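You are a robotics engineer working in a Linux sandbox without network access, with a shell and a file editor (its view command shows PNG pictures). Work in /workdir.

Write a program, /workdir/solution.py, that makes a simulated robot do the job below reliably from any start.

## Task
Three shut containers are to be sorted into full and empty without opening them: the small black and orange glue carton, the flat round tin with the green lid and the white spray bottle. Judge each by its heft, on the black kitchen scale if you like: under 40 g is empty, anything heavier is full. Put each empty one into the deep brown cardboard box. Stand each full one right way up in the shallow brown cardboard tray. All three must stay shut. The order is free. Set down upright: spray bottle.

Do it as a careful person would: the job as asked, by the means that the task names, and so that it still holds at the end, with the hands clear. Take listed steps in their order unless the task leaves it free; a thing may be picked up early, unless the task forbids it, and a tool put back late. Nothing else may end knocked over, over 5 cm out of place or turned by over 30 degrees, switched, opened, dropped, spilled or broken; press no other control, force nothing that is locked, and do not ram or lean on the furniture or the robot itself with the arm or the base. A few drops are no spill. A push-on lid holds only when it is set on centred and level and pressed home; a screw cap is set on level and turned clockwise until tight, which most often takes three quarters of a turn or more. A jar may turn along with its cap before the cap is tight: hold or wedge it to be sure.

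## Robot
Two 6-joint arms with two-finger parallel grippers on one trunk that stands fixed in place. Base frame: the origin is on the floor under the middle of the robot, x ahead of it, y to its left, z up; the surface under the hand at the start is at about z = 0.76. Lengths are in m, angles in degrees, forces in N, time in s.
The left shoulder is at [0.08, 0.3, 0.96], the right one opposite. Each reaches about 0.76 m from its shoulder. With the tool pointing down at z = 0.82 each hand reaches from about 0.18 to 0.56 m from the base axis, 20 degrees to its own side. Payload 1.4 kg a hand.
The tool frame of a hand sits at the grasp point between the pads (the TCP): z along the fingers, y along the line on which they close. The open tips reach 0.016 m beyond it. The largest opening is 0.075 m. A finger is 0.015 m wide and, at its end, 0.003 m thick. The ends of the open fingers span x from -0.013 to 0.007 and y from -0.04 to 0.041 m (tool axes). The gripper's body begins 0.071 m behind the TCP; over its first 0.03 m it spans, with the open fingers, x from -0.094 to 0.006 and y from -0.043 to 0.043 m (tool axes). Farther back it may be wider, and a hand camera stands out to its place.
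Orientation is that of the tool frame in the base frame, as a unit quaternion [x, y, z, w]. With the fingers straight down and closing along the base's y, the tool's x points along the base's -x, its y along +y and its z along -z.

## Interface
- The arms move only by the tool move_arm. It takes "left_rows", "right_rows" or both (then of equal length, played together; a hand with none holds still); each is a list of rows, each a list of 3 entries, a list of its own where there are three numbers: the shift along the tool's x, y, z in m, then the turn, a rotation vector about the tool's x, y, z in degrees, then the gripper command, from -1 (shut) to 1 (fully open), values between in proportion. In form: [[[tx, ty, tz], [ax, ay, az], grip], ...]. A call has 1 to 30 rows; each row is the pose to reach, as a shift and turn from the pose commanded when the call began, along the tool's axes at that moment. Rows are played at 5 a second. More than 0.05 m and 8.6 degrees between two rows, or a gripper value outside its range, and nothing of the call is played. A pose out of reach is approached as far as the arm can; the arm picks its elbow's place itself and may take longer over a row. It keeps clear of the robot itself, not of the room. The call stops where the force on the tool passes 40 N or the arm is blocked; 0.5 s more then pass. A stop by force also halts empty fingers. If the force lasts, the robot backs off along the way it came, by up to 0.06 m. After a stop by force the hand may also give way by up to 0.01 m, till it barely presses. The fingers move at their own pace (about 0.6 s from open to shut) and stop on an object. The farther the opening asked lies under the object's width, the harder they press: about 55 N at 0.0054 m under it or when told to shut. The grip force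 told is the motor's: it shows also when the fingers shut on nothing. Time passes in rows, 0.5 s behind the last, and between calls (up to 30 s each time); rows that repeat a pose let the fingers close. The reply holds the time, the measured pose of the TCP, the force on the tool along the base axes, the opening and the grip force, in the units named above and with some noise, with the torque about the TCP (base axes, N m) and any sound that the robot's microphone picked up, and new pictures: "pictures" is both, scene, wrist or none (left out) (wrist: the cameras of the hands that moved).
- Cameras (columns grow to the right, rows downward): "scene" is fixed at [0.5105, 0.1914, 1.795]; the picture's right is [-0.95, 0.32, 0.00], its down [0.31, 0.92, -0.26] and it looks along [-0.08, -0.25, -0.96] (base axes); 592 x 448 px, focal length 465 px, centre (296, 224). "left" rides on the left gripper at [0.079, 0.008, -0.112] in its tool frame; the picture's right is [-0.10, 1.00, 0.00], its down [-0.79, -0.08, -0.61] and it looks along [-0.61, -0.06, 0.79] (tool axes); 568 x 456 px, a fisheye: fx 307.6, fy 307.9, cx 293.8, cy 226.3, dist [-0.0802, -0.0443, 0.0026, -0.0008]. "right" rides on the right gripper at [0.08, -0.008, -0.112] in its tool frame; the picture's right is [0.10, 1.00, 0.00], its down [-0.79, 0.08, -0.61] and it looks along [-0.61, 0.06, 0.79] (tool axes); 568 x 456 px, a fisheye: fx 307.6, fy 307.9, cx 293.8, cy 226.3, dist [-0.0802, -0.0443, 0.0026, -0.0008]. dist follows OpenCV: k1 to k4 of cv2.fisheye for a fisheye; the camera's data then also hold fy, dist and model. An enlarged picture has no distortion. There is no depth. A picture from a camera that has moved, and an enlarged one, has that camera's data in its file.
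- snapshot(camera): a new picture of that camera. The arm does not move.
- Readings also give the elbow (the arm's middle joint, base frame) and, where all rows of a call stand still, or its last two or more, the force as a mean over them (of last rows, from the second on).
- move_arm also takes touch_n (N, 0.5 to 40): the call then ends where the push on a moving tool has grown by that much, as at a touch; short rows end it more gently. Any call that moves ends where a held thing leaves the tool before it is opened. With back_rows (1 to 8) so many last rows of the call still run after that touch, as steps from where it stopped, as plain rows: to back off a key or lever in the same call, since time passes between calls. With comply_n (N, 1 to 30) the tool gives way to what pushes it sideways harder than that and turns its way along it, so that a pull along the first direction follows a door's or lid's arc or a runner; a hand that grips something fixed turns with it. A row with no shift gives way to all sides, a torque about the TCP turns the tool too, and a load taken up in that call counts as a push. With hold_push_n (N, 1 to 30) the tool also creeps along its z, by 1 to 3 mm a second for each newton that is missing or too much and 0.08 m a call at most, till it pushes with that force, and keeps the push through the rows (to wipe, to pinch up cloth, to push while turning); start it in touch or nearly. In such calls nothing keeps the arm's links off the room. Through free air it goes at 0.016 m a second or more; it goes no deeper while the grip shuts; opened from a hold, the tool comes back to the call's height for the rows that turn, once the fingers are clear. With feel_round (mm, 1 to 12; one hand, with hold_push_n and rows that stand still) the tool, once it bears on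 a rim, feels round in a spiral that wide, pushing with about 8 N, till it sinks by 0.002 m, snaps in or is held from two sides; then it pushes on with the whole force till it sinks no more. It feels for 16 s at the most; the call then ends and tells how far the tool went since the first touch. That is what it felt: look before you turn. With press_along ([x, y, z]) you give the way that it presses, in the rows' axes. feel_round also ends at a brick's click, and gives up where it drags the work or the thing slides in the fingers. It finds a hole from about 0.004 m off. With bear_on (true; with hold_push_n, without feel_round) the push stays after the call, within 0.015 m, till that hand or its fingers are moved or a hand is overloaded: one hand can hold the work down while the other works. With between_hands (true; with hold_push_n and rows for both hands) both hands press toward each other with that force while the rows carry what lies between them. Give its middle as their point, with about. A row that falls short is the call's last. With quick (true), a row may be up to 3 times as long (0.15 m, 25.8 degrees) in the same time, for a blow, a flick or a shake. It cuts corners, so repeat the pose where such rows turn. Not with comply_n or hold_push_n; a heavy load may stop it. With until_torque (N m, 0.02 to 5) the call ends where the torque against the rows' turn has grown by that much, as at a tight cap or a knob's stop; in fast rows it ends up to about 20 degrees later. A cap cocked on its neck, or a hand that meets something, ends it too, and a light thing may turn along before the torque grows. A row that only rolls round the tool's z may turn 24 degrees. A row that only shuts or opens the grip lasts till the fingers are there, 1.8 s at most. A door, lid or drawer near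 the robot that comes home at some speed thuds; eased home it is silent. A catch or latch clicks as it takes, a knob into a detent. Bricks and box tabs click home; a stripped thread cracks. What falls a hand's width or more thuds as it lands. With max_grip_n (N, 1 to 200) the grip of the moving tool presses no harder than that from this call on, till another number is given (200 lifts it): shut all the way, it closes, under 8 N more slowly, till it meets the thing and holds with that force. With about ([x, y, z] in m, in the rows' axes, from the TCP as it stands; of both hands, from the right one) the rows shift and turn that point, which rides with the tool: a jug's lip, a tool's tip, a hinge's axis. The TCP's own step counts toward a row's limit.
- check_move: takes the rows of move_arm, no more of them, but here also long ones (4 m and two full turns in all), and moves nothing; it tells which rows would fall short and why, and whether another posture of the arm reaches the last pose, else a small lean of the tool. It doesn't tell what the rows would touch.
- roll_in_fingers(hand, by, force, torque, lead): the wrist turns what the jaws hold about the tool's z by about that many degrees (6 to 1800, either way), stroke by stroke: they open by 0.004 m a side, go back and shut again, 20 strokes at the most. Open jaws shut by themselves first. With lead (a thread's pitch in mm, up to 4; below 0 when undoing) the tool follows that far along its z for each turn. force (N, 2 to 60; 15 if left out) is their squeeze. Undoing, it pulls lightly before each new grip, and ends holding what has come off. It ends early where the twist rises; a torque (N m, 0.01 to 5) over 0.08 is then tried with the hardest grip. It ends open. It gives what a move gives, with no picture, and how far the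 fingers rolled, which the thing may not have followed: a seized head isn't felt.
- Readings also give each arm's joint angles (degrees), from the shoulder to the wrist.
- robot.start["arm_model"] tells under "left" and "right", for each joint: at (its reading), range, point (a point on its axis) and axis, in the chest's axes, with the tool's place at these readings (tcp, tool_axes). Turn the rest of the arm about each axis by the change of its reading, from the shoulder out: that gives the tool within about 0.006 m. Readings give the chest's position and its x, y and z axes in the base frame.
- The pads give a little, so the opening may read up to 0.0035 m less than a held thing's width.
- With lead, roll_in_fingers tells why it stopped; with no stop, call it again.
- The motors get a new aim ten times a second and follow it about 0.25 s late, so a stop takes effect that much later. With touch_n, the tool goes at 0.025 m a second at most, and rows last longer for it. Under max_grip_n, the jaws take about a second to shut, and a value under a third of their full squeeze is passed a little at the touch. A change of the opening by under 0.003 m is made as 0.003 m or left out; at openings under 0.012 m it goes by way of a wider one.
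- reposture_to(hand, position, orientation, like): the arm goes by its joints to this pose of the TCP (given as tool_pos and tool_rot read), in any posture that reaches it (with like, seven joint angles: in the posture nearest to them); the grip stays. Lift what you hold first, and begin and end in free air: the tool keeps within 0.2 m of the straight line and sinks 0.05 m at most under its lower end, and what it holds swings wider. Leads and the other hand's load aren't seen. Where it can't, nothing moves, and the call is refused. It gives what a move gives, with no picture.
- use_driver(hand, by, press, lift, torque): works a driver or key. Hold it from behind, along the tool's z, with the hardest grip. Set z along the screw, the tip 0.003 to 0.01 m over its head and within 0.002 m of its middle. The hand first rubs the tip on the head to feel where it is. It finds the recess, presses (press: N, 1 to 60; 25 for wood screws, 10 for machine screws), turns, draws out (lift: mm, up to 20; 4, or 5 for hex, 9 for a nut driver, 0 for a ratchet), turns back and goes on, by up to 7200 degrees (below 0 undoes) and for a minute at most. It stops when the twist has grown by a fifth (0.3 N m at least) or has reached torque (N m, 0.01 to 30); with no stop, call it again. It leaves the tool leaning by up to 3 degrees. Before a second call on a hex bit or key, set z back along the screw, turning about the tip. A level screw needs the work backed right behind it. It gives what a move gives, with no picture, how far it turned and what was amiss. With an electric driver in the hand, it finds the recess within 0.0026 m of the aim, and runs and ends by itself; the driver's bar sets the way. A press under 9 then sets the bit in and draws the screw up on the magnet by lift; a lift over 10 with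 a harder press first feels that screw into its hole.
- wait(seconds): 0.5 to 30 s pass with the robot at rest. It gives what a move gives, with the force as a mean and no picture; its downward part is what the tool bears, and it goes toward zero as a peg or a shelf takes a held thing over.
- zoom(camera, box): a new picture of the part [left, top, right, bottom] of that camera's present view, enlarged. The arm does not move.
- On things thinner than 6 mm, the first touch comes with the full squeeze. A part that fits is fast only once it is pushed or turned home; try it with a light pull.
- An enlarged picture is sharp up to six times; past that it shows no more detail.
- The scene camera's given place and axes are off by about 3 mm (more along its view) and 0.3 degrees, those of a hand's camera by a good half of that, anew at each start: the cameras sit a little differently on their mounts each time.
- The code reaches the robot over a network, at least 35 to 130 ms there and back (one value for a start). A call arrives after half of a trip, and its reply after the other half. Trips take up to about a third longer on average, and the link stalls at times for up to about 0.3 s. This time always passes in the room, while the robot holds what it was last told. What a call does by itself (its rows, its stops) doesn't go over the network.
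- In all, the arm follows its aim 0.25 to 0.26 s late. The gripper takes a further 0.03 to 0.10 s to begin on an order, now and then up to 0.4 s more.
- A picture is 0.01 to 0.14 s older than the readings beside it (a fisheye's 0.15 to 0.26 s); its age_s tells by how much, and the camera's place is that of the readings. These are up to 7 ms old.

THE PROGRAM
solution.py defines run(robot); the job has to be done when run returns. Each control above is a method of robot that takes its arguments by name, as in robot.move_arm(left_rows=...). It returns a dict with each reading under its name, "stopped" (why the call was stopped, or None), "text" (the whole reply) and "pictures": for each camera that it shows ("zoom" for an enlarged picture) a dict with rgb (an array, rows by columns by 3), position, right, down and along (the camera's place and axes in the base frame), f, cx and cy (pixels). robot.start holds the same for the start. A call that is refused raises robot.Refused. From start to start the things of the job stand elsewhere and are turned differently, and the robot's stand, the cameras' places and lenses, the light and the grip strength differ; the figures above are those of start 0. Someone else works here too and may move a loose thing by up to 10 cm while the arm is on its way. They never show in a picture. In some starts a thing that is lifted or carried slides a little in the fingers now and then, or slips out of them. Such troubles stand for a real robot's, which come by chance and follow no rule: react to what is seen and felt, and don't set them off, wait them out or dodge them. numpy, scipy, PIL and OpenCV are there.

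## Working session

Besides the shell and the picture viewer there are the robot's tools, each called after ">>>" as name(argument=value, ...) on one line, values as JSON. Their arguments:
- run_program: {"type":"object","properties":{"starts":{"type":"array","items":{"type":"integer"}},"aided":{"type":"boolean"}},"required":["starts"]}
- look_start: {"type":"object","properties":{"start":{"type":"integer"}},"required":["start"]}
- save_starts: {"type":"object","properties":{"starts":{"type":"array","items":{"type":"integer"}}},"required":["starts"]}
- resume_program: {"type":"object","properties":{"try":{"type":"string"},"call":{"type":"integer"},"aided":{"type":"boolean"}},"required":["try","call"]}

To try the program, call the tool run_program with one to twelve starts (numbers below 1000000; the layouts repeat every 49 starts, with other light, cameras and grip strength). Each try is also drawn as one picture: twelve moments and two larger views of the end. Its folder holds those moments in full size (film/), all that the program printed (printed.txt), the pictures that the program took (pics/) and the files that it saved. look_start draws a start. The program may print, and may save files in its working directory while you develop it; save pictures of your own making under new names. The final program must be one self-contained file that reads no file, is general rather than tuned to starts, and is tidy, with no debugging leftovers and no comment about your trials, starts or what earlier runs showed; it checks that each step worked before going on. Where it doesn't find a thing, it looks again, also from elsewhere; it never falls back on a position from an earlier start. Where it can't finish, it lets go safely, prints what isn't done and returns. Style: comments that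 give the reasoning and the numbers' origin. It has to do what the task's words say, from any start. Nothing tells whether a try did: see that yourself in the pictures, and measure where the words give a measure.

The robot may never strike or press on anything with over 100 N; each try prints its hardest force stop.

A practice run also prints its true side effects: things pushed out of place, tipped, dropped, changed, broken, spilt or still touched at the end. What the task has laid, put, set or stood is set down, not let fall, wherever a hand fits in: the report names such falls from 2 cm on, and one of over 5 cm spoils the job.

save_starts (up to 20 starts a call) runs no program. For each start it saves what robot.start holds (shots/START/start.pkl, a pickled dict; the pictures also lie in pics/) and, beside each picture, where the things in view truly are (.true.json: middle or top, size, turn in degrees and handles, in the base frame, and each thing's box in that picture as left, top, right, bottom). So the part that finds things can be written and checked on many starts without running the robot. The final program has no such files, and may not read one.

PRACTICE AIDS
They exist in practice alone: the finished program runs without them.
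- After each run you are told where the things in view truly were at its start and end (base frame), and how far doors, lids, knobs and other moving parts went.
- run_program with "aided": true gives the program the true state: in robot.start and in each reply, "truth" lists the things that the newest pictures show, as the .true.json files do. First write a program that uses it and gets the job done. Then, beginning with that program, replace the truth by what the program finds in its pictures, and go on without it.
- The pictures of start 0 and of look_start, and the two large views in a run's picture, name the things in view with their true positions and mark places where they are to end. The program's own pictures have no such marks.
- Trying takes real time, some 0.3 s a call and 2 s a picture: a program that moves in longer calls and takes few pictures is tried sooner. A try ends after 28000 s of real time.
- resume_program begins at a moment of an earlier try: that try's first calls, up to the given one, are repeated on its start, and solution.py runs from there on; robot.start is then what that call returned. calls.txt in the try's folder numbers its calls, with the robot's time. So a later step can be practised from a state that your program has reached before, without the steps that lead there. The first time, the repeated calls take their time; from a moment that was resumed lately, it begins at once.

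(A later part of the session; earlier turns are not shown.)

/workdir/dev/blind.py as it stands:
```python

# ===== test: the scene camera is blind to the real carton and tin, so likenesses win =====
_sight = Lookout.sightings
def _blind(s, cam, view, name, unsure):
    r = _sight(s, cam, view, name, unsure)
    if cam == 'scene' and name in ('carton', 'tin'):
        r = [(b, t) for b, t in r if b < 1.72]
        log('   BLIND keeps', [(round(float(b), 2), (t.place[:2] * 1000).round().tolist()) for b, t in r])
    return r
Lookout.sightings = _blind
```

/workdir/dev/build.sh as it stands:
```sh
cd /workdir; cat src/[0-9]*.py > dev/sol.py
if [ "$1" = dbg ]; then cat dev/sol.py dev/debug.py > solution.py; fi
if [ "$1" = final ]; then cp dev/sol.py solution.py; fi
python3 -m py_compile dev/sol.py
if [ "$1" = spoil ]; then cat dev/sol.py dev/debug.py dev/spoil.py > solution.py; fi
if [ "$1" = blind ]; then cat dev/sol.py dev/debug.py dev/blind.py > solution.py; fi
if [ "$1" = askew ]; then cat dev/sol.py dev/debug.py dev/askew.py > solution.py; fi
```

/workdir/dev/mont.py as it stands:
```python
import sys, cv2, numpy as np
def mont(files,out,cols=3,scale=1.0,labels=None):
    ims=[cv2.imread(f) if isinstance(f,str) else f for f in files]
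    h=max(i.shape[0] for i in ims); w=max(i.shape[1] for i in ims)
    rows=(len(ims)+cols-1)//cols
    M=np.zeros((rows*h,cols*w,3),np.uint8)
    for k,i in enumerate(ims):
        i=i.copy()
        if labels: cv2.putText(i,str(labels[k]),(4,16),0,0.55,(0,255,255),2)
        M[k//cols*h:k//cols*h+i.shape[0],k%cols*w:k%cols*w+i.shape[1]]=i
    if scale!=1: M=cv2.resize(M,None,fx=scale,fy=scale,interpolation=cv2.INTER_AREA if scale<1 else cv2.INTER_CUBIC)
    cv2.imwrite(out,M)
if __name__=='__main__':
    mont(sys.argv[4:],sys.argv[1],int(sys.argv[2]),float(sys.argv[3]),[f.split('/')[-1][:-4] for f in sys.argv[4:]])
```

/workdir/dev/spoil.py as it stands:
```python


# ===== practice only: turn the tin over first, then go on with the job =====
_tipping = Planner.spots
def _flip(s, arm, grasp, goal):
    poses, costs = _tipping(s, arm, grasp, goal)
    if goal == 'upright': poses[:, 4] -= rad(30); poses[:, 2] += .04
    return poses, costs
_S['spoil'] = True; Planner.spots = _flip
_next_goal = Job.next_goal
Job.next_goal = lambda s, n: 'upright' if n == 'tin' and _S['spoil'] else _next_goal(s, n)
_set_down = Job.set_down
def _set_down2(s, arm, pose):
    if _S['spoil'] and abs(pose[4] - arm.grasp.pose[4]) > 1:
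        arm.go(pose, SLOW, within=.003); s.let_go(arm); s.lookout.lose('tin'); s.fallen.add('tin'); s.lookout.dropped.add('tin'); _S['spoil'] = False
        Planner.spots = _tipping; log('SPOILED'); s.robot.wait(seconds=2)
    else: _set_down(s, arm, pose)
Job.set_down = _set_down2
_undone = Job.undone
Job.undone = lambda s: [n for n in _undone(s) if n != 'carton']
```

View /workdir/runs/049_start163/film.png

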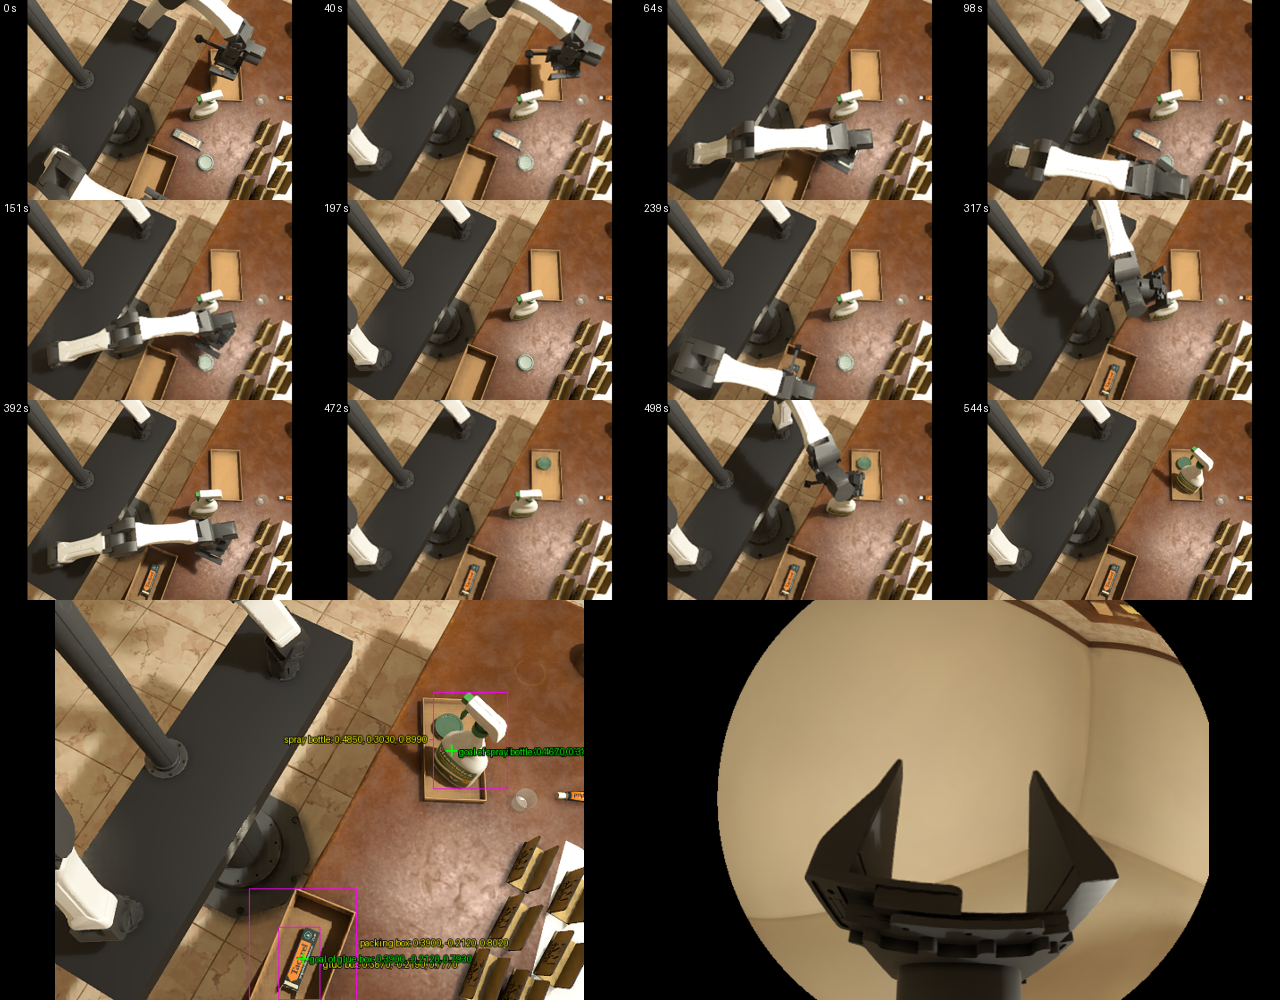

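```bash
cd /workdir; cp solution.py dev/final_049.py; cat dev/debug.py; cat dev/askew.py; ls dev; grep -n "GRIP_FORCE" -B6 -A3 src/40_plan.py | head -60
```

```text
# ===== development wrapper =====
import time as _time, pickle as _pickle, traceback as _tb
np.set_printoptions(precision=1, suppress=True, linewidth=220)
_LOG = open('log.txt', 'w'); _S = {'t': 0, 'n': 0, 'truth': {}, 'pic': 0, 'cpu': _time.process_time()}
_print = print
def log(*a): _print(f"[{_S['n']:3d} {_S['t']:5.1f} c{_time.process_time()-_S['cpu']:3.0f}]", *a, file=_LOG, flush=True)
def print(*a): log('PRINT', *a)
_NAMES = {'box': 'packing box', 'tray': 'box lid', 'scale': 'kitchen scale', 'bottle': 'spray bottle', 'carton': 'glue box', 'tin': 'tin lid'}
def _true(n):
    t = _S['truth'].get(_NAMES[n])
    if not t: return None
    yaw = rad(t['yaw']); p = np.array([*t['centre'][:2], t['foot_top_z'][0]])
    if n == 'carton': p = p + turn(2, yaw) @ [.007, 0, 0]
    if n == 'bottle': p = p + turn(2, yaw) @ [.003, 0, 0]
    if n == 'scale': yaw += np.pi / 2
    if n == 'tin': p[2] -= .009; yaw = 0
    return Thing(n, p, yaw)
def _desc(t):
    s = f"{t.name}{t.place*1000}@{np.degrees(wrap(t.yaw)):.0f}"; T = _true(t.name)
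    if T is not None:
        per = t.shape.period or 1e9
        s += f" err{(t.place-T.place)*1000}@{np.degrees(wrap((t.yaw-T.yaw)*2*np.pi/per)*per/2/np.pi)*(per<9):.0f}"
    return s
class _Robot:
    def __init__(s, r):
        s.r = r; s.start = r.start; s.Refused = r.Refused
        for t in r.start.get('truth') or []: _S['truth'][t['name']] = t
    def __getattr__(s, k):
        f = getattr(s.r, k)
        def g(**kw):
            rep = f(**kw); _S['n'] += 1; _S['t'] = rep.get('time_s', _S['t'])
            if k == 'snapshot':
                for t in rep.get('truth') or []: _S['truth'][t['name']] = t
            if kw.get('max_grip_n'): log('   force', rep['left_gripper_force'], rep['right_gripper_force'])
            if rep.get('stopped'): log('STOPPED', rep['stopped'])
            for line in rep['text'].split('\n'):
                if 'sound' in line.lower() or 'heard' in line.lower(): log('SOUND', line)
            return rep
        return g
def _wrap(cls, name, after=None, before=None):
    f = getattr(cls, name)
    def g(*a, **k):
        if before: before(*a, **k)
        r = f(*a, **k)
        if after: after(r, *a, **k)
        return r
    setattr(cls, name, g)
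def _P(p): return np.r_[p[:3] * 1000, np.degrees(wrap(p[3:]))]
def _draw(view, things, tag):
    im = cv2.resize(np.ascontiguousarray(view.rgb[..., ::-1]), None, fx=1.5, fy=1.5, interpolation=cv2.INTER_CUBIC)
    m = cv2.resize(view.usable, im.shape[1::-1]) < .5; im[m] = im[m] * 0.6 + np.array([60, 0, 0])
    for t in things:
        for u in view.project(visible_edges(view, t, things)[0][:, 0]): cv2.circle(im, (int(u[0] * 1.5), int(u[1] * 1.5)), 1, (255, 0, 255), -1)
    cv2.imwrite(f"o{_S['n']:03d}_{tag}.jpg", im)
def _after_view(v, s, camera, box=None):
    if not box: _S['view'] = v
_wrap(Lookout, 'view', _after_view)
def _after_survey(r, s):
    v = _S['view']; O = list(s.things.values()); _draw(v, O, 'scene')
    log('survey', ' '.join('%s:%.2f/%.2f' % (t.name, *support(v, t, O)) for t in O))
    for t in O:
        if _S.get('last' + t.name) is not t: log('     ', _desc(t)); _S['last' + t.name] = t
_wrap(Lookout, 'survey', _after_survey)
_wrap(Lookout, 'sightings', lambda r, s, cam, v, n, *a: log('   sightings', cam, n, [(round(float(b), 2), (t.place[:2] * 1000).round().tolist()) for b, t in r]))
_wrap(Lookout, 'lose', None, lambda s, n: log('LOSE', n))
_look = Lookout.look
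def _look2(s, arm, target=None):
    p0 = arm.pose(); t0 = s.things.get(target); O0 = list(s.things.values())
    try: v = _look(s, arm, target)
    except Trouble: _draw(_S['view'], O0, 'fail' + arm.name); raise
    O = list(s.things.values()); _draw(v, O, arm.name)
    log('look', arm.name, target, 'dpose', _P(arm.pose() - p0), 'dthing', t0 and (s.things[target].place - t0.place)[:2] * 1000,
        ' '.join('%s:%.2f/%.2f' % (t.name, *u) for t in O if (u := support(v, t, O))[1] > .1), _desc(s.things[target]) if target else '')
    return v
Lookout.look = _look2
_wrap(Lookout, 'read_scale', lambda r, *a: log('read', r))
_wrap(Arm, 'go', lambda r, s, pose, *a, **k: log('   go', s.name, _P(pose), 'miss', _P(s.pose() - pose), 'load %.1f heft %.1f gap %.1f' % (s.load, s.heft(), s.gap * 1000)))
def _creep(r, s, q, learning=.5):
    t = s.grasp.thing_at(s.pose()); p, a, _ = forward(s.side, q)
    log('      creep', (t.place - [0, 0, TABLE]) * 1000, 'miss', (s.tcp - p) * 1000, np.degrees(s.joints - q)[1:4], 'load %.1f heft %.1f gap %.1f' % (s.load, s.heft(), s.gap * 1000))
_wrap(Arm, 'creep', _creep)
_wrap(Job, 'lower', lambda r, *a: log('LOWERED %.1f' % (r * 1000)))
_wrap(Arm, 'shut', lambda r, s, f: log('   shut gap %.1f' % (s.gap * 1000), _P(s.pose())))
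_wrap(Job, 'take', None, lambda s, arm, g: log('TAKE', arm.name, g.taken.name, _P(g.pose), 'gap', g.gap, 'cost %.1f' % g.cost, 'care', s.planner.care, "".join(s.planner.berths) or "-", 'skew %.0f' % np.degrees(wrap(g.pose[3] - g.taken.yaw))))
_wrap(Job, 'plan_delivery', lambda r, s, arm, goals: log('DELIVER', r[0], _P(r[1]), 'height %.0f' % (1000 * (r[2][0, 2] - r[1][2])), 'care', s.planner.care, "".join(s.planner.berths) or "-"))
_wrap(Job, 'set_down', None, lambda s, arm, pose: log('SETDOWN', _P(pose), 'at', _P(arm.pose())))
_wrap(Job, 'look_around', None, lambda s: log('LOOKAROUND', [n for n in SHAPES if n not in s.things]))
def _dump(s):
    _pickle.dump(({n: (t.place, t.yaw) for n, t in s.things.items()}, [a.errors for a in s.arms], None, s.planner.resting,
                  {n: [s.next_goal(n)] * (n in s.undone()) for n in CONTAINERS}), open(f"s{_S['n']:03d}.pkl", 'wb'))
_wrap(Job, 'move_next', None, _dump)
_register = register
def register(view, things, target, others, pivot, before):
    ok, jpg = cv2.imencode('.png', view.rgb)
    T = lambda t: (t.name, t.place, t.yaw, t.shape is not SHAPES[t.name])
    _pickle.dump(dict(png=jpg, eye=view.eye, axes=view.axes, focal=view.focal, centre=view.centre, dist=view.fisheye, usable=np.packbits(view.usable > .5),
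                      things=[t.name for t in things], others=[T(t) for t in others], pivot=pivot, before=before, target=target,
                      truth={n: T(t) for n in SHAPES if (t := _true(n)) is not None}), open(f"L{_S['n']:03d}.pkl", 'wb'))
    return _register(view, things, target, others, pivot, before)
_run = run
def run(robot):
    try: _run(_Robot(robot))
    except Exception: log(_tb.format_exc()); _print('CRASH', _tb.format_exc()[-300:])
    log('END'); _print('calls', _S['n'], 'time', _S['t'], 'cpu %.0f' % (_time.process_time() - _S['cpu']))
_wrap(Job, 'confirm', None, lambda s, n: log('CONFIRM', _desc(s.things[n])))

# ===== test: only askew grasps of the carton; stop once it is in the box =====
_gf = grasps_for
def grasps_for(thing, side):
    for g in _gf(thing, side):
        if thing.name == 'carton':
            skew = abs(np.degrees(wrap(2 * (g.pose[3] - thing.yaw)) / 2)); off = abs(thing.local(g.pose[:3])[0]) > .025
            first = thing.place[2] < .77
            g.cost = abs(np.degrees(g.pose[4]) - (20 if first else 40)) / 20 + 10 * (skew < 25) + 5 * (off == first)
        yield g
Job.undone = lambda s, f=Job.undone: [n for n in f(s) if n == 'carton']
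__pycache__
askew.py
b1.py
b2.py
b3.py
b4.py
blind.py
build.sh
c1.py
c2.py
c3.py
c4.py
cam.py
cover.py
data.py
debug.py
e1.py
e10.py
e11.py
e12.py
e13.py
e2.py
e3.py
e4.py
e80.py
e9.py
ed.py
edge.py
final_049.py
kin.py
m.png
m2.png
mont.py
p1.py
p10.py
p2.py
p3.py
p4.py
p5.py
p6.py
p7.py
p8.py
p9.py
q1.py
q2.py
q3.py
q7.py
q8.py
r1.py
reg.pkl
rel.py
rel2.py
s1.py
s2.py
s3.py
s4.py
s5.py
sol.py
sol_old.py
spoil.py
sum.py
t1.py
t10.py
t11.py
t2.py
t3.py
t4.py
t5.py
t6.py
t7.py
t8.py
t9.py
u1.py
u2.py
u3.py
u4.py
u5.py
u6.py
u7.py
u8.py
v1.py
v2.py
v3.py
v4.py
v5.py
v6.py
x1.py
x2.py
x3.py
x4.py
x5.py
x6.py
x7.py
x_base.py
3-# ---------------------------------------------------------------------------------------------
4-
5-FIXTURES = ("box", "tray", "scale")
6-CONTAINERS = ("carton", "tin", "bottle")
7-# Light card can dent from 5 N on, and the jaws pass their limit by up to 4 N at the touch, so the
8-# carton gets very little. The full bottle hangs on friction alone and gets all.
9:GRIP_FORCE = {"carton": 2, "tin": 22, "bottle": 70}
10-CLUTTER_HEIGHT = 0.08              # other things on the table (card holders, cups) are lower
11-CARRY_MARGIN = 0.018               # the place of a thing in hand is known to a centimetre or so
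12-SKIM = 0.013                       # a carry this close over the bare table still clears it
```

```bash
cd /workdir; python3 dev/mont.py /tmp/m.png 3 1 runs/049_start{161,163,164,165,166,167}/film/11_*.png; echo ok
```

```text
ok
```

View /tmp/m.png

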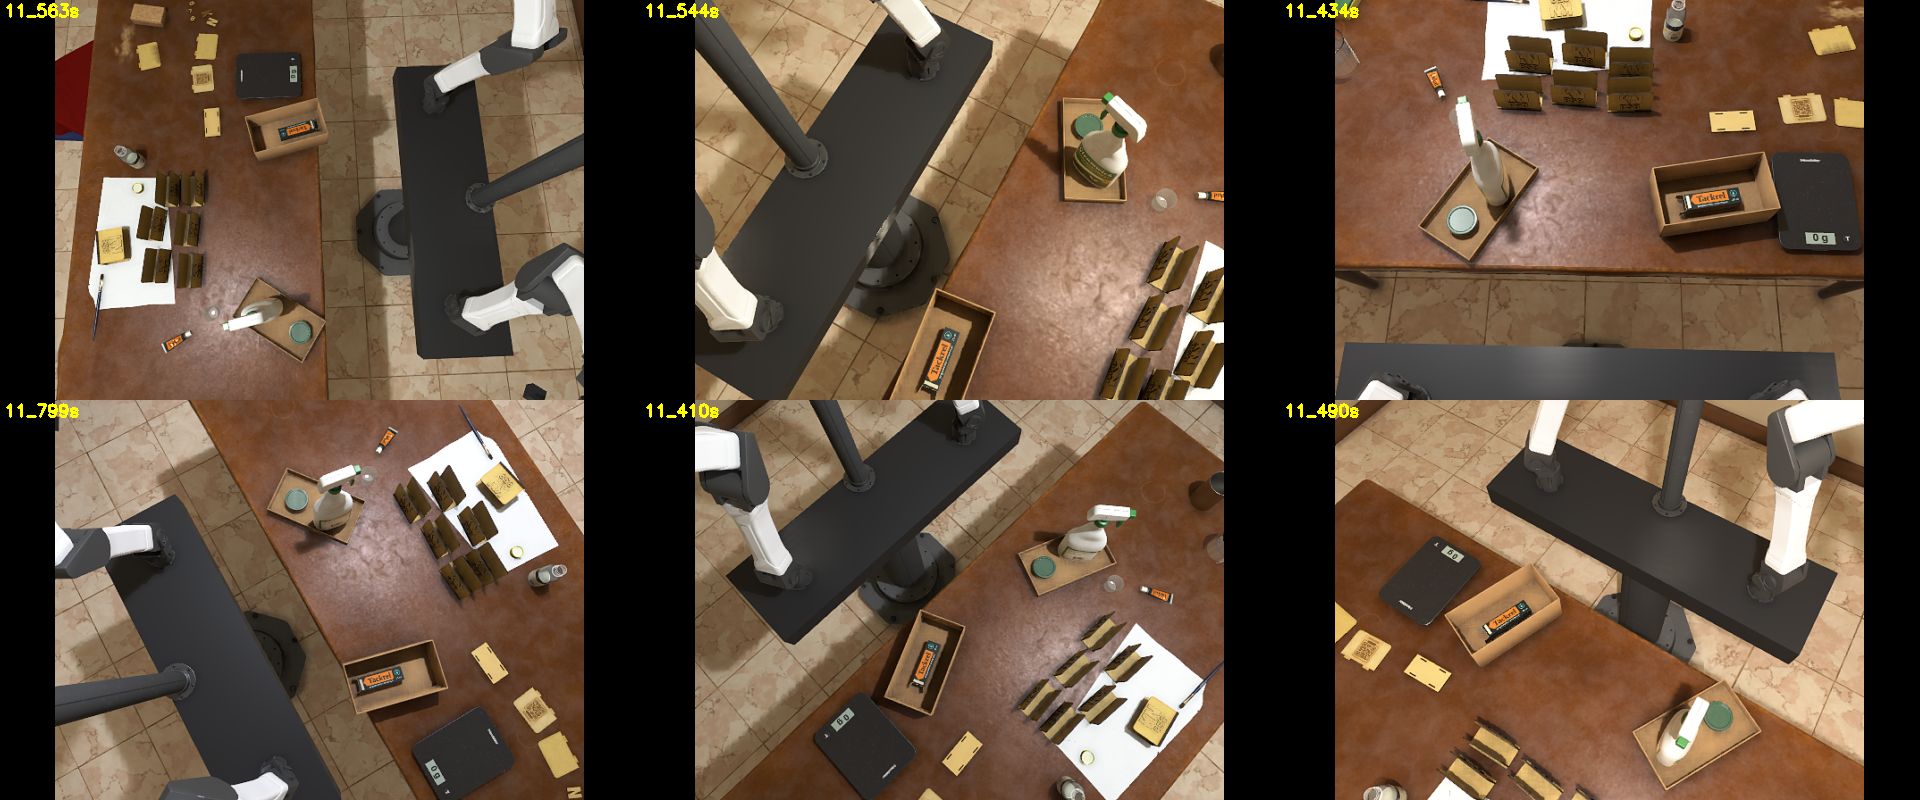

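```bash
cd /workdir; sh dev/build.sh dbg
```

```text
(no output)
```

>>> run_program(starts=[163,162,165])

```text
start 163: the program ran to its end; ended at 585 s after 293 calls; force stops 0; side effects: none; picture: runs/050_start163/film.png
truly, at the start (base frame, m): glue box middle [0.447, 0.0, 0.773], turned -180.0 degrees; packing box middle [0.39, -0.212, 0.802], turned -84.0 degrees; needle tin middle [0.55, -0.05, 0.768], turned 90.0 degrees; carton lid top [0.465, 0.34, 0.764], turned -64.0 degrees; spray bottle middle [0.445, 0.127, 0.895], turned 45.0 degrees; box lid middle [0.465, 0.34, 0.772], turned -64.0 degrees; kitchen scale middle [0.48, -0.47, 0.769], turned -90.0 degrees; spray bottle trigger middle [0.419, 0.101, 0.985], turned to -0.0 degrees (shut 0.0, open 20.0); kitchen scale tare button middle [0.394, -0.525, 0.779], slid to -0.0 (shut 0.0, open 0.002); mixing cup middle [0.65, 0.3, 0.781], turned 90.0 degrees; slotted base middle [0.67, -0.31, 0.763], turned 94.0 degrees; tin lid middle [0.55, -0.05, 0.774], turned 90.0 degrees; glue box flap middle [0.497, 0.0, 0.777], turned to 90.0 degrees (shut 90.0, open 0.0); glue cap middle [0.72, 0.356, 0.771], turned -144.0 degrees; napkin holder middle [0.715, 0.175, 0.797], turned 88.0 degrees; engraved panel middle [0.708, -0.473, 0.761], turned 96.0 degrees
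truly, at the end (base frame, m): glue box middle [0.386, -0.218, 0.777], turned 97.0 degrees; packing box middle [0.39, -0.212, 0.802], turned -84.0 degrees; needle tin middle [0.494, 0.278, 0.771], turned -139.0 degrees; carton lid top [0.465, 0.34, 0.764], turned -64.0 degrees; spray bottle middle [0.442, 0.388, 0.899], turned 71.0 degrees; spray bottle trigger middle [0.43, 0.353, 0.989], turned to -0.0 degrees (shut 0.0, open 20.0)
truly, parts that move: spray bottle trigger turns from 0 (shut) to 20 (open) degrees: -0 at the start, -0 to -0 on the way, -0 at the end; kitchen scale tare button slides from 0 (shut) to 2 (open) mm: -0 at the start, -0 to -0 on the way, -0 at the end; glue box flap turns from 90 (shut) to 0 (open) degrees: 90 at the start, 90 to 90 on the way, 90 at the end
calls 293 time 584.8 cpu 106

start 162: the program ran to its end; ended at 448 s after 230 calls; force stops 0; side effects: none; picture: runs/050_start162/film.png
truly, at the start (base frame, m): glue box middle [0.364, 0.028, 0.773], turned 145.0 degrees; packing box middle [0.37, -0.211, 0.802], turned -25.0 degrees; needle tin middle [0.5, -0.05, 0.768], turned 90.0 degrees; carton lid top [0.415, 0.282, 0.764], turned -28.0 degrees; spray bottle middle [0.523, 0.05, 0.895], turned 180.0 degrees; box lid middle [0.415, 0.282, 0.772], turned -28.0 degrees; kitchen scale middle [0.43, -0.47, 0.769], turned -90.0 degrees; mixing cup middle [0.6, 0.3, 0.781], turned 90.0 degrees; kitchen scale tare button middle [0.344, -0.525, 0.779], slid to -0.0 (shut 0.0, open 0.002); slotted base middle [0.62, -0.31, 0.763], turned 94.0 degrees; tin lid middle [0.5, -0.05, 0.774], turned 90.0 degrees; glue cap middle [0.67, 0.356, 0.771], turned -144.0 degrees; napkin holder middle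 [0.665, 0.175, 0.797], turned 88.0 degrees; spray bottle trigger middle [0.559, 0.05, 0.985], turned to -0.0 degrees (shut 0.0, open 20.0); glue box flap middle [0.406, -0.001, 0.777], turned to 90.0 degrees (shut 90.0, open 0.0); glue tube middle [0.707, 0.375, 0.766], turned -144.0 degrees
truly, at the end (base frame, m): glue box middle [0.373, -0.214, 0.777], turned 155.0 degrees; packing box middle [0.37, -0.211, 0.802], turned -25.0 degrees; needle tin middle [0.355, 0.312, 0.771], turned 108.0 degrees; carton lid top [0.416, 0.282, 0.764], turned -28.0 degrees; spray bottle middle [0.46, 0.252, 0.899], turned -163.0 degrees
truly, parts that move: kitchen scale tare button slides from 0 (shut) to 2 (open) mm: -0 at the start, -0 to -0 on the way, -0 at the end; spray bottle trigger turns from 0 (shut) to 20 (open) degrees: -0 at the start, -0 to -0 on the way, -0 at the end; glue box flap turns from 90 (shut) to 0 (open) degrees: 90 at the start, 90 to 90 on the way, 90 at the end
calls 230 time 447.7 cpu 77

start 165: the program ran to its end; ended at 326 s after 183 calls; force stops 0; side effects: needle tin was dropped, not set down; picture: runs/050_start165/film.png
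truly, at the start (base frame, m): glue box middle [0.366, -0.045, 0.773], turned -39.0 degrees; packing box middle [0.421, -0.254, 0.802], turned 166.0 degrees; needle tin middle [0.55, -0.1, 0.768], turned 90.0 degrees; carton lid top [0.467, 0.253, 0.764], turned 126.0 degrees; spray bottle middle [0.594, 0.028, 0.895], turned 171.0 degrees; box lid middle [0.467, 0.253, 0.772], turned 126.0 degrees; kitchen scale middle [0.48, -0.52, 0.769], turned -90.0 degrees; tin lid middle [0.55, -0.1, 0.774], turned 90.0 degrees; mixing cup middle [0.65, 0.25, 0.781], turned 90.0 degrees; kitchen scale tare button middle [0.394, -0.575, 0.779], slid to -0.0 (shut 0.0, open 0.002); slotted base middle [0.67, -0.36, 0.763], turned 94.0 degrees; glue box flap middle [0.326, -0.014, 0.777], turned to 90.0 degrees (shut 90.0, open 0.0); glue cap middle [0.72, 0.306, 0.771], turned -144.0 degrees; napkin holder middle [0.715, -0.125, 0.797], turned 93.0 degrees; napkin holder middle [0.715, 0.125, 0.797], turned 88.0 degrees; glue tube middle [0.757, 0.325, 0.766], turned -144.0 degrees
truly, at the end (base frame, m): glue box middle [0.386, -0.245, 0.777], turned -14.0 degrees; packing box middle [0.421, -0.253, 0.802], turned 166.0 degrees; spray bottle middle [0.49, 0.211, 0.899], turned 170.0 degrees
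truly, parts that move: kitchen scale tare button slides from 0 (shut) to 2 (open) mm: -0 at the start, -0 to -0 on the way, -0 at the end; glue box flap turns from 90 (shut) to 0 (open) degrees: 90 at the start, 90 to 90 on the way, 90 at the end; spray bottle trigger turns from 0 (shut) to 20 (open) degrees: -0 at the start, -0 to -0 on the way, -0 at the end
calls 183 time 325.0 cpu 57
```

```bash
cd /workdir; grep "shut\|force\|PRINT\|SOUND\|TAKE\|STOP\|DELIV" runs/050_start163/log.txt | cut -c1-200; echo; grep -v creep runs/050_start165/log.txt | grep -A200 "TAKE.*tin" | cut -c1-230 | head -90
```

```text
[ 37  85.1 c 25] TAKE right carton [438.2  -0.2 786.    0.1  10. ] gap 0.075 cost 1.0 care 1 bottle skew -180
[ 46 110.5 c 29]    force 0.0 3.8
[ 46 110.5 c 29]    shut gap 33.6 [437.   -1.  782.6  -0.6   9.9]
[ 47 112.3 c 29] DELIVER scale [ 475.8 -471.4  800.6  -59.8    9.9] height 94 care 1 bottle
[ 63 137.7 c 35] PRINT The carton weighs 6 g.
[ 67 147.8 c 36] TAKE right carton [ 477.1 -475.5  804.   -60.    10. ] gap 0.075 cost 0.2 care 1 bottle skew -180
[ 69 153.1 c 37] PRINT Trying again: the carton isn't where it seemed to be.
[ 77 167.8 c 42] PRINT Trying again: the carton isn't where it seemed to be.
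[ 83 183.2 c 46] PRINT Trying again: the carton isn't where it seemed to be.
[ 96 213.2 c 52] TAKE right carton [ 505.9 -484.5  804.   -64.4   10. ] gap 0.075 cost 0.2 care 1 bottle skew -180
[104 232.7 c 54]    force 0.0 5.0
[104 232.7 c 54]    shut gap 33.4 [ 504.2 -484.4  800.3  -64.7    9.8]
[105 234.6 c 54] DELIVER box [ 387.7 -209.4  786.3  -86.2    9.8] height 108 care 1 bottle
[120 264.1 c 56] TAKE right tin [544.3 -49.6 780.5  -3.   25. ] gap 0.075 cost 0.9 care 1 bottle skew -3
[128 281.6 c 57]    force 0.1 20.9
[128 281.6 c 57]    shut gap 65.6 [543.5 -49.3 779.1  -3.2  25. ]
[129 283.6 c 57] DELIVER scale [ 472.3 -468.3  797.1  -48.    25. ] height 94 care 1 bottle
[144 306.9 c 62] PRINT The tin weighs 57 g.
[147 315.3 c 66] TAKE right tin [ 472.4 -472.8  798.5  -22.7   25. ] gap 0.075 cost 0.4 care 1 bottle skew 23
[155 335.9 c 68]    force 0.1 20.7
[155 335.9 c 68]    shut gap 65.6 [ 470.7 -472.2  798.3  -22.7   24.9]
[156 338.0 c 75] DELIVER table [483.3  -2.5 780.3  20.   24.9] height 112 care 1 bottle
[171 377.0 c 88] TAKE left bottle [ 446.3  127.2 1008.1   34.3   60. ] gap 0.075 cost 1.2 care 1 bottle skew -10
[179 406.8 c 90]    force 54.8 0.1
[179 406.8 c 90]    shut gap 23.8 [ 432.7  116.  1005.9   29.5   60. ]
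[188 415.2 c 90] PRINT The bottle weighs about 886 g.
[188 415.2 c 90] DELIVER tray [ 437.7  375.6 1009.9   69.5   60. ] height 52 care 1 bottle
[241 463.0 c 94] TAKE left tin [485.8   3.7 780.3 -34.8  31. ] gap 0.075 cost 0.6 care 1 bottle skew -32
[250 487.1 c 96]    force 22.0 0.0
[250 487.1 c 96]    shut gap 65.0 [484.8   1.7 779.4 -34.7  31. ]
[251 489.1 c 96] DELIVER tray [493.8 269.  783.4  83.3  31. ] height 52 care 1 bottle
[252 492.1 c 96] STOPPED stopped in row 10 (left hand): the held thing left the tool; the commanded pose is now the measured one
[253 492.9 c 96] PRINT Trying again: the tin has slipped out.
[267 524.2 c100] TAKE left tin [484.5  29.8 780.3 -32.5  31. ] gap 0.075 cost 0.6 care 1 bottle skew -32
[276 546.5 c102]    force 17.7 0.1
[276 546.5 c102]    shut gap 65.9 [481.5  32.8 779.8 -32.5  31. ]
[277 548.5 c103] DELIVER tray [493.4 268.5 783.8  83.   31. ] height 52 care 1 bottle
[293 584.8 c106] PRINT All three are sorted.

[ 95 201.1 c 46] TAKE right tin [ 547.6 -103.4  780.5   11.8   25. ] gap 0.075 cost 0.6 care 1 bottle skew 12
[ 98 209.8 c 48] look right tin dpose [ 2.6 -1.9 -0.7  0.2 -0.1] dthing [0.5 1.3] tray:0.77/0.33 box:1.00/0.12 bottle:0.97/0.32 tin:1.00/1.00 tin[ 554.4 -100.7  760. ]@0
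[ 99 213.3 c 48]    go right [ 548.1 -102.   840.5   11.8   25. ] miss [-1.9 -0.7 -1.2  0.2 -0.6] load 0.0 heft 0.9 gap 74.5
[100 215.7 c 48]    go right [ 548.1 -102.   810.5   11.8   25. ] miss [-0.1 -0.5  0.9 -0.2 -0.3] load 0.0 heft 0.5 gap 74.5
[101 215.7 c 50] look right tin dpose [ 0.7 -0.1 -0.3  0.2  0. ] dthing [ 0.8 -0.8] tray:0.78/0.31 box:1.00/0.14 bottle:0.90/0.28 tin:1.00/1.00 tin[ 555.2 -101.5  760. ]@0
[103 220.7 c 50]    go right [ 548.8 -102.8  810.5   11.8   25. ] miss [-1.1 -0.1 -0.7  0.  -0.4] load 0.0 heft 0.6 gap 74.5
[104 223.1 c 50]    go right [ 548.8 -102.8  780.5   11.8   25. ] miss [-0.4 -0.   0.  -0.1  0. ] load 0.0 heft -0.1 gap 74.5
[105 225.1 c 50]    force 0.1 19.0
[105 225.1 c 50]    shut gap 64.8 [ 547.  -103.2  776.4   11.9   24.7]
[106 226.8 c 50]    go right [ 547.  -103.2  788.4   11.9   24.7] miss [-4.3 -2.6 -8.  -0.2 -1.3] load 0.0 heft 1.6 gap 64.8
[107 227.6 c 50] DELIVER scale [ 475.6 -520.6  794.4  -32.9   24.7] height 94 care 1 bottle
[108 231.7 c 50] STOPPED stopped in row 16 (right hand): the held thing left the tool; the commanded pose is now the measured one
[109 232.5 c 50] PRINT Trying again: the tin has slipped out.
[109 232.5 c 50] LOSE tin
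[111 236.8 c 50]    go right [ 515.8 -281.2  945.6   -5.3   24.6] miss [-0.1  0.3 -0.1  0.  -0.3] load 0.0 heft 0.6 gap 74.7
[115 241.8 c 50]    sightings scene tin [(1.97, [500.0, -250.0])]
[115 241.8 c 50] LOSE tin
[115 241.8 c 50] survey tray:0.91/1.00 box:0.65/1.00 scale:0.97/0.91 bottle:0.94/1.00 carton:0.49/1.00 tin:0.97/0.97
[115 241.8 c 50]       tin[ 499.5 -249.5  764. ]@0
[115 241.8 c 50] CONFIRM tin[ 499.5 -249.5  764. ]@0
[117 246.8 c 53] look right tin dpose [-1.9  0.9  0.6 -0.3 -0. ] dthing [1.5 2.3] tray:0.81/0.58 box:0.68/0.69 scale:0.39/0.52 bottle:0.73/0.83 carton:0.47/0.67 tin:1.00/1.00 tin[ 501.  -247.2  764. ]@0
[119 254.1 c 53] TAKE left bottle [ 593.7   27.3 1008.1   -8.7   60. ] gap 0.075 cost 0.0 care 1 bottle skew -180
[121 261.3 c 54] look left bottle dpose [ 0.8  0.4  2.4 -0.1 -0.2] dthing [4.4 0.2] bottle:0.75/0.64 bottle[599.3  27.3 760. ]@171
[122 263.6 c 54]    go left [ 534.    38.  1045.6   -9.3   60. ] miss [ 0.4 -0.2 -1.  -0.1  0.3] load 0.0 heft -0.5 gap 75.0
[123 265.8 c 54]    go left [ 566.    32.8 1026.8   -9.3   60. ] miss [ 0.1  0.5 -2.2  0.1  0.1] load 0.0 heft -0.4 gap 75.0
[124 265.8 c 55] look left bottle dpose [ 0.5  0.3  0.5  0.  -0.4] dthing [2.9 2. ] bottle:0.86/0.57 bottle[602.2  29.3 760. ]@171
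[127 271.1 c 55]    go left [ 568.9   34.8 1026.8   -9.3   60. ] miss [-0.3 -0.1  1.4 -0.1 -0.1] load 0.0 heft 0.0 gap 75.0
[128 273.5 c 55]    go left [ 601.    29.5 1008.1   -9.3   60. ] miss [-0.7  0.5 -1.3 -0.1 -0. ] load 0.0 heft -0.2 gap 75.0
[129 275.3 c 55]    force 51.3 0.0
[129 275.3 c 55]    shut gap 24.0 [ 601.9   29.3 1007.7   -9.4   60.3]
[130 276.9 c 55]    go left [ 601.9   29.3 1019.7   -9.4   60.3] miss [ -2.1   0.9 -10.9  -0.   -1.2] load 0.0 heft 0.2 gap 24.0
[137 282.5 c 55] PRINT The bottle weighs about 763 g.
[137 282.5 c 55] DELIVER tray [ 489.9  212.5 1011.7   -9.2   60.3] height 52 care 1 bottle
[157 298.1 c 55] survey tray:0.80/0.56 box:0.68/1.00 scale:0.97/0.91 bottle:0.40/0.65 carton:0.49/1.00 tin:0.78/0.85
[157 298.1 c 55]       bottle[497.6 212.1 804.1]@171
[157 298.1 c 55]       tin[ 501.  -247.2  764. ]@0
[157 298.1 c 55] SETDOWN [ 489.9  212.5 1011.7   -9.2   60.3] at [ 490.1  213.3 1051.7   -9.1   60.3]
[158 299.1 c 55]    go left [ 489.9  212.5 1051.7   -9.2   60.3] miss [-0.2 -0.3 -0.6  0.1 -0. ] load 7.5 heft 7.7 gap 24.0
[161 301.5 c 55]    go left [ 489.9  212.5 1031.7   -9.2   60.3] miss [-0.4  1.6 -1.2  0.5 -0.4] load 7.5 heft 8.0 gap 24.0
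[170 308.9 c 55] LOWERED -7.2
[176 316.9 c 55]    go left [ 431.9  221.5 1045.    -9.2   63. ] miss [ 0.2  0.7  0.3  0.  -0. ] load 0.0 heft 0.1 gap 59.0
[177 316.9 c 56] look left bottle dpose [ 1.5 -0.   3.8  0.   0.1] dthing [-6.1  0.7] bottle:0.86/0.56 bottle[497.3 210.2 764. ]@170
[183 325.0 c 56]    sightings scene bottle [(1.8, [489.0, 211.0])]
[183 325.0 c 56] survey tray:0.88/0.86 box:0.66/1.00 scale:0.96/0.91 bottle:0.90/1.00 carton:0.49/1.00 tin:0.78/0.85
[183 325.0 c 56]       bottle[489.2 211.1 764. ]@171
[183 325.0 c 57] PRINT Not done: the tin.
[183 325.0 c 57] END
```

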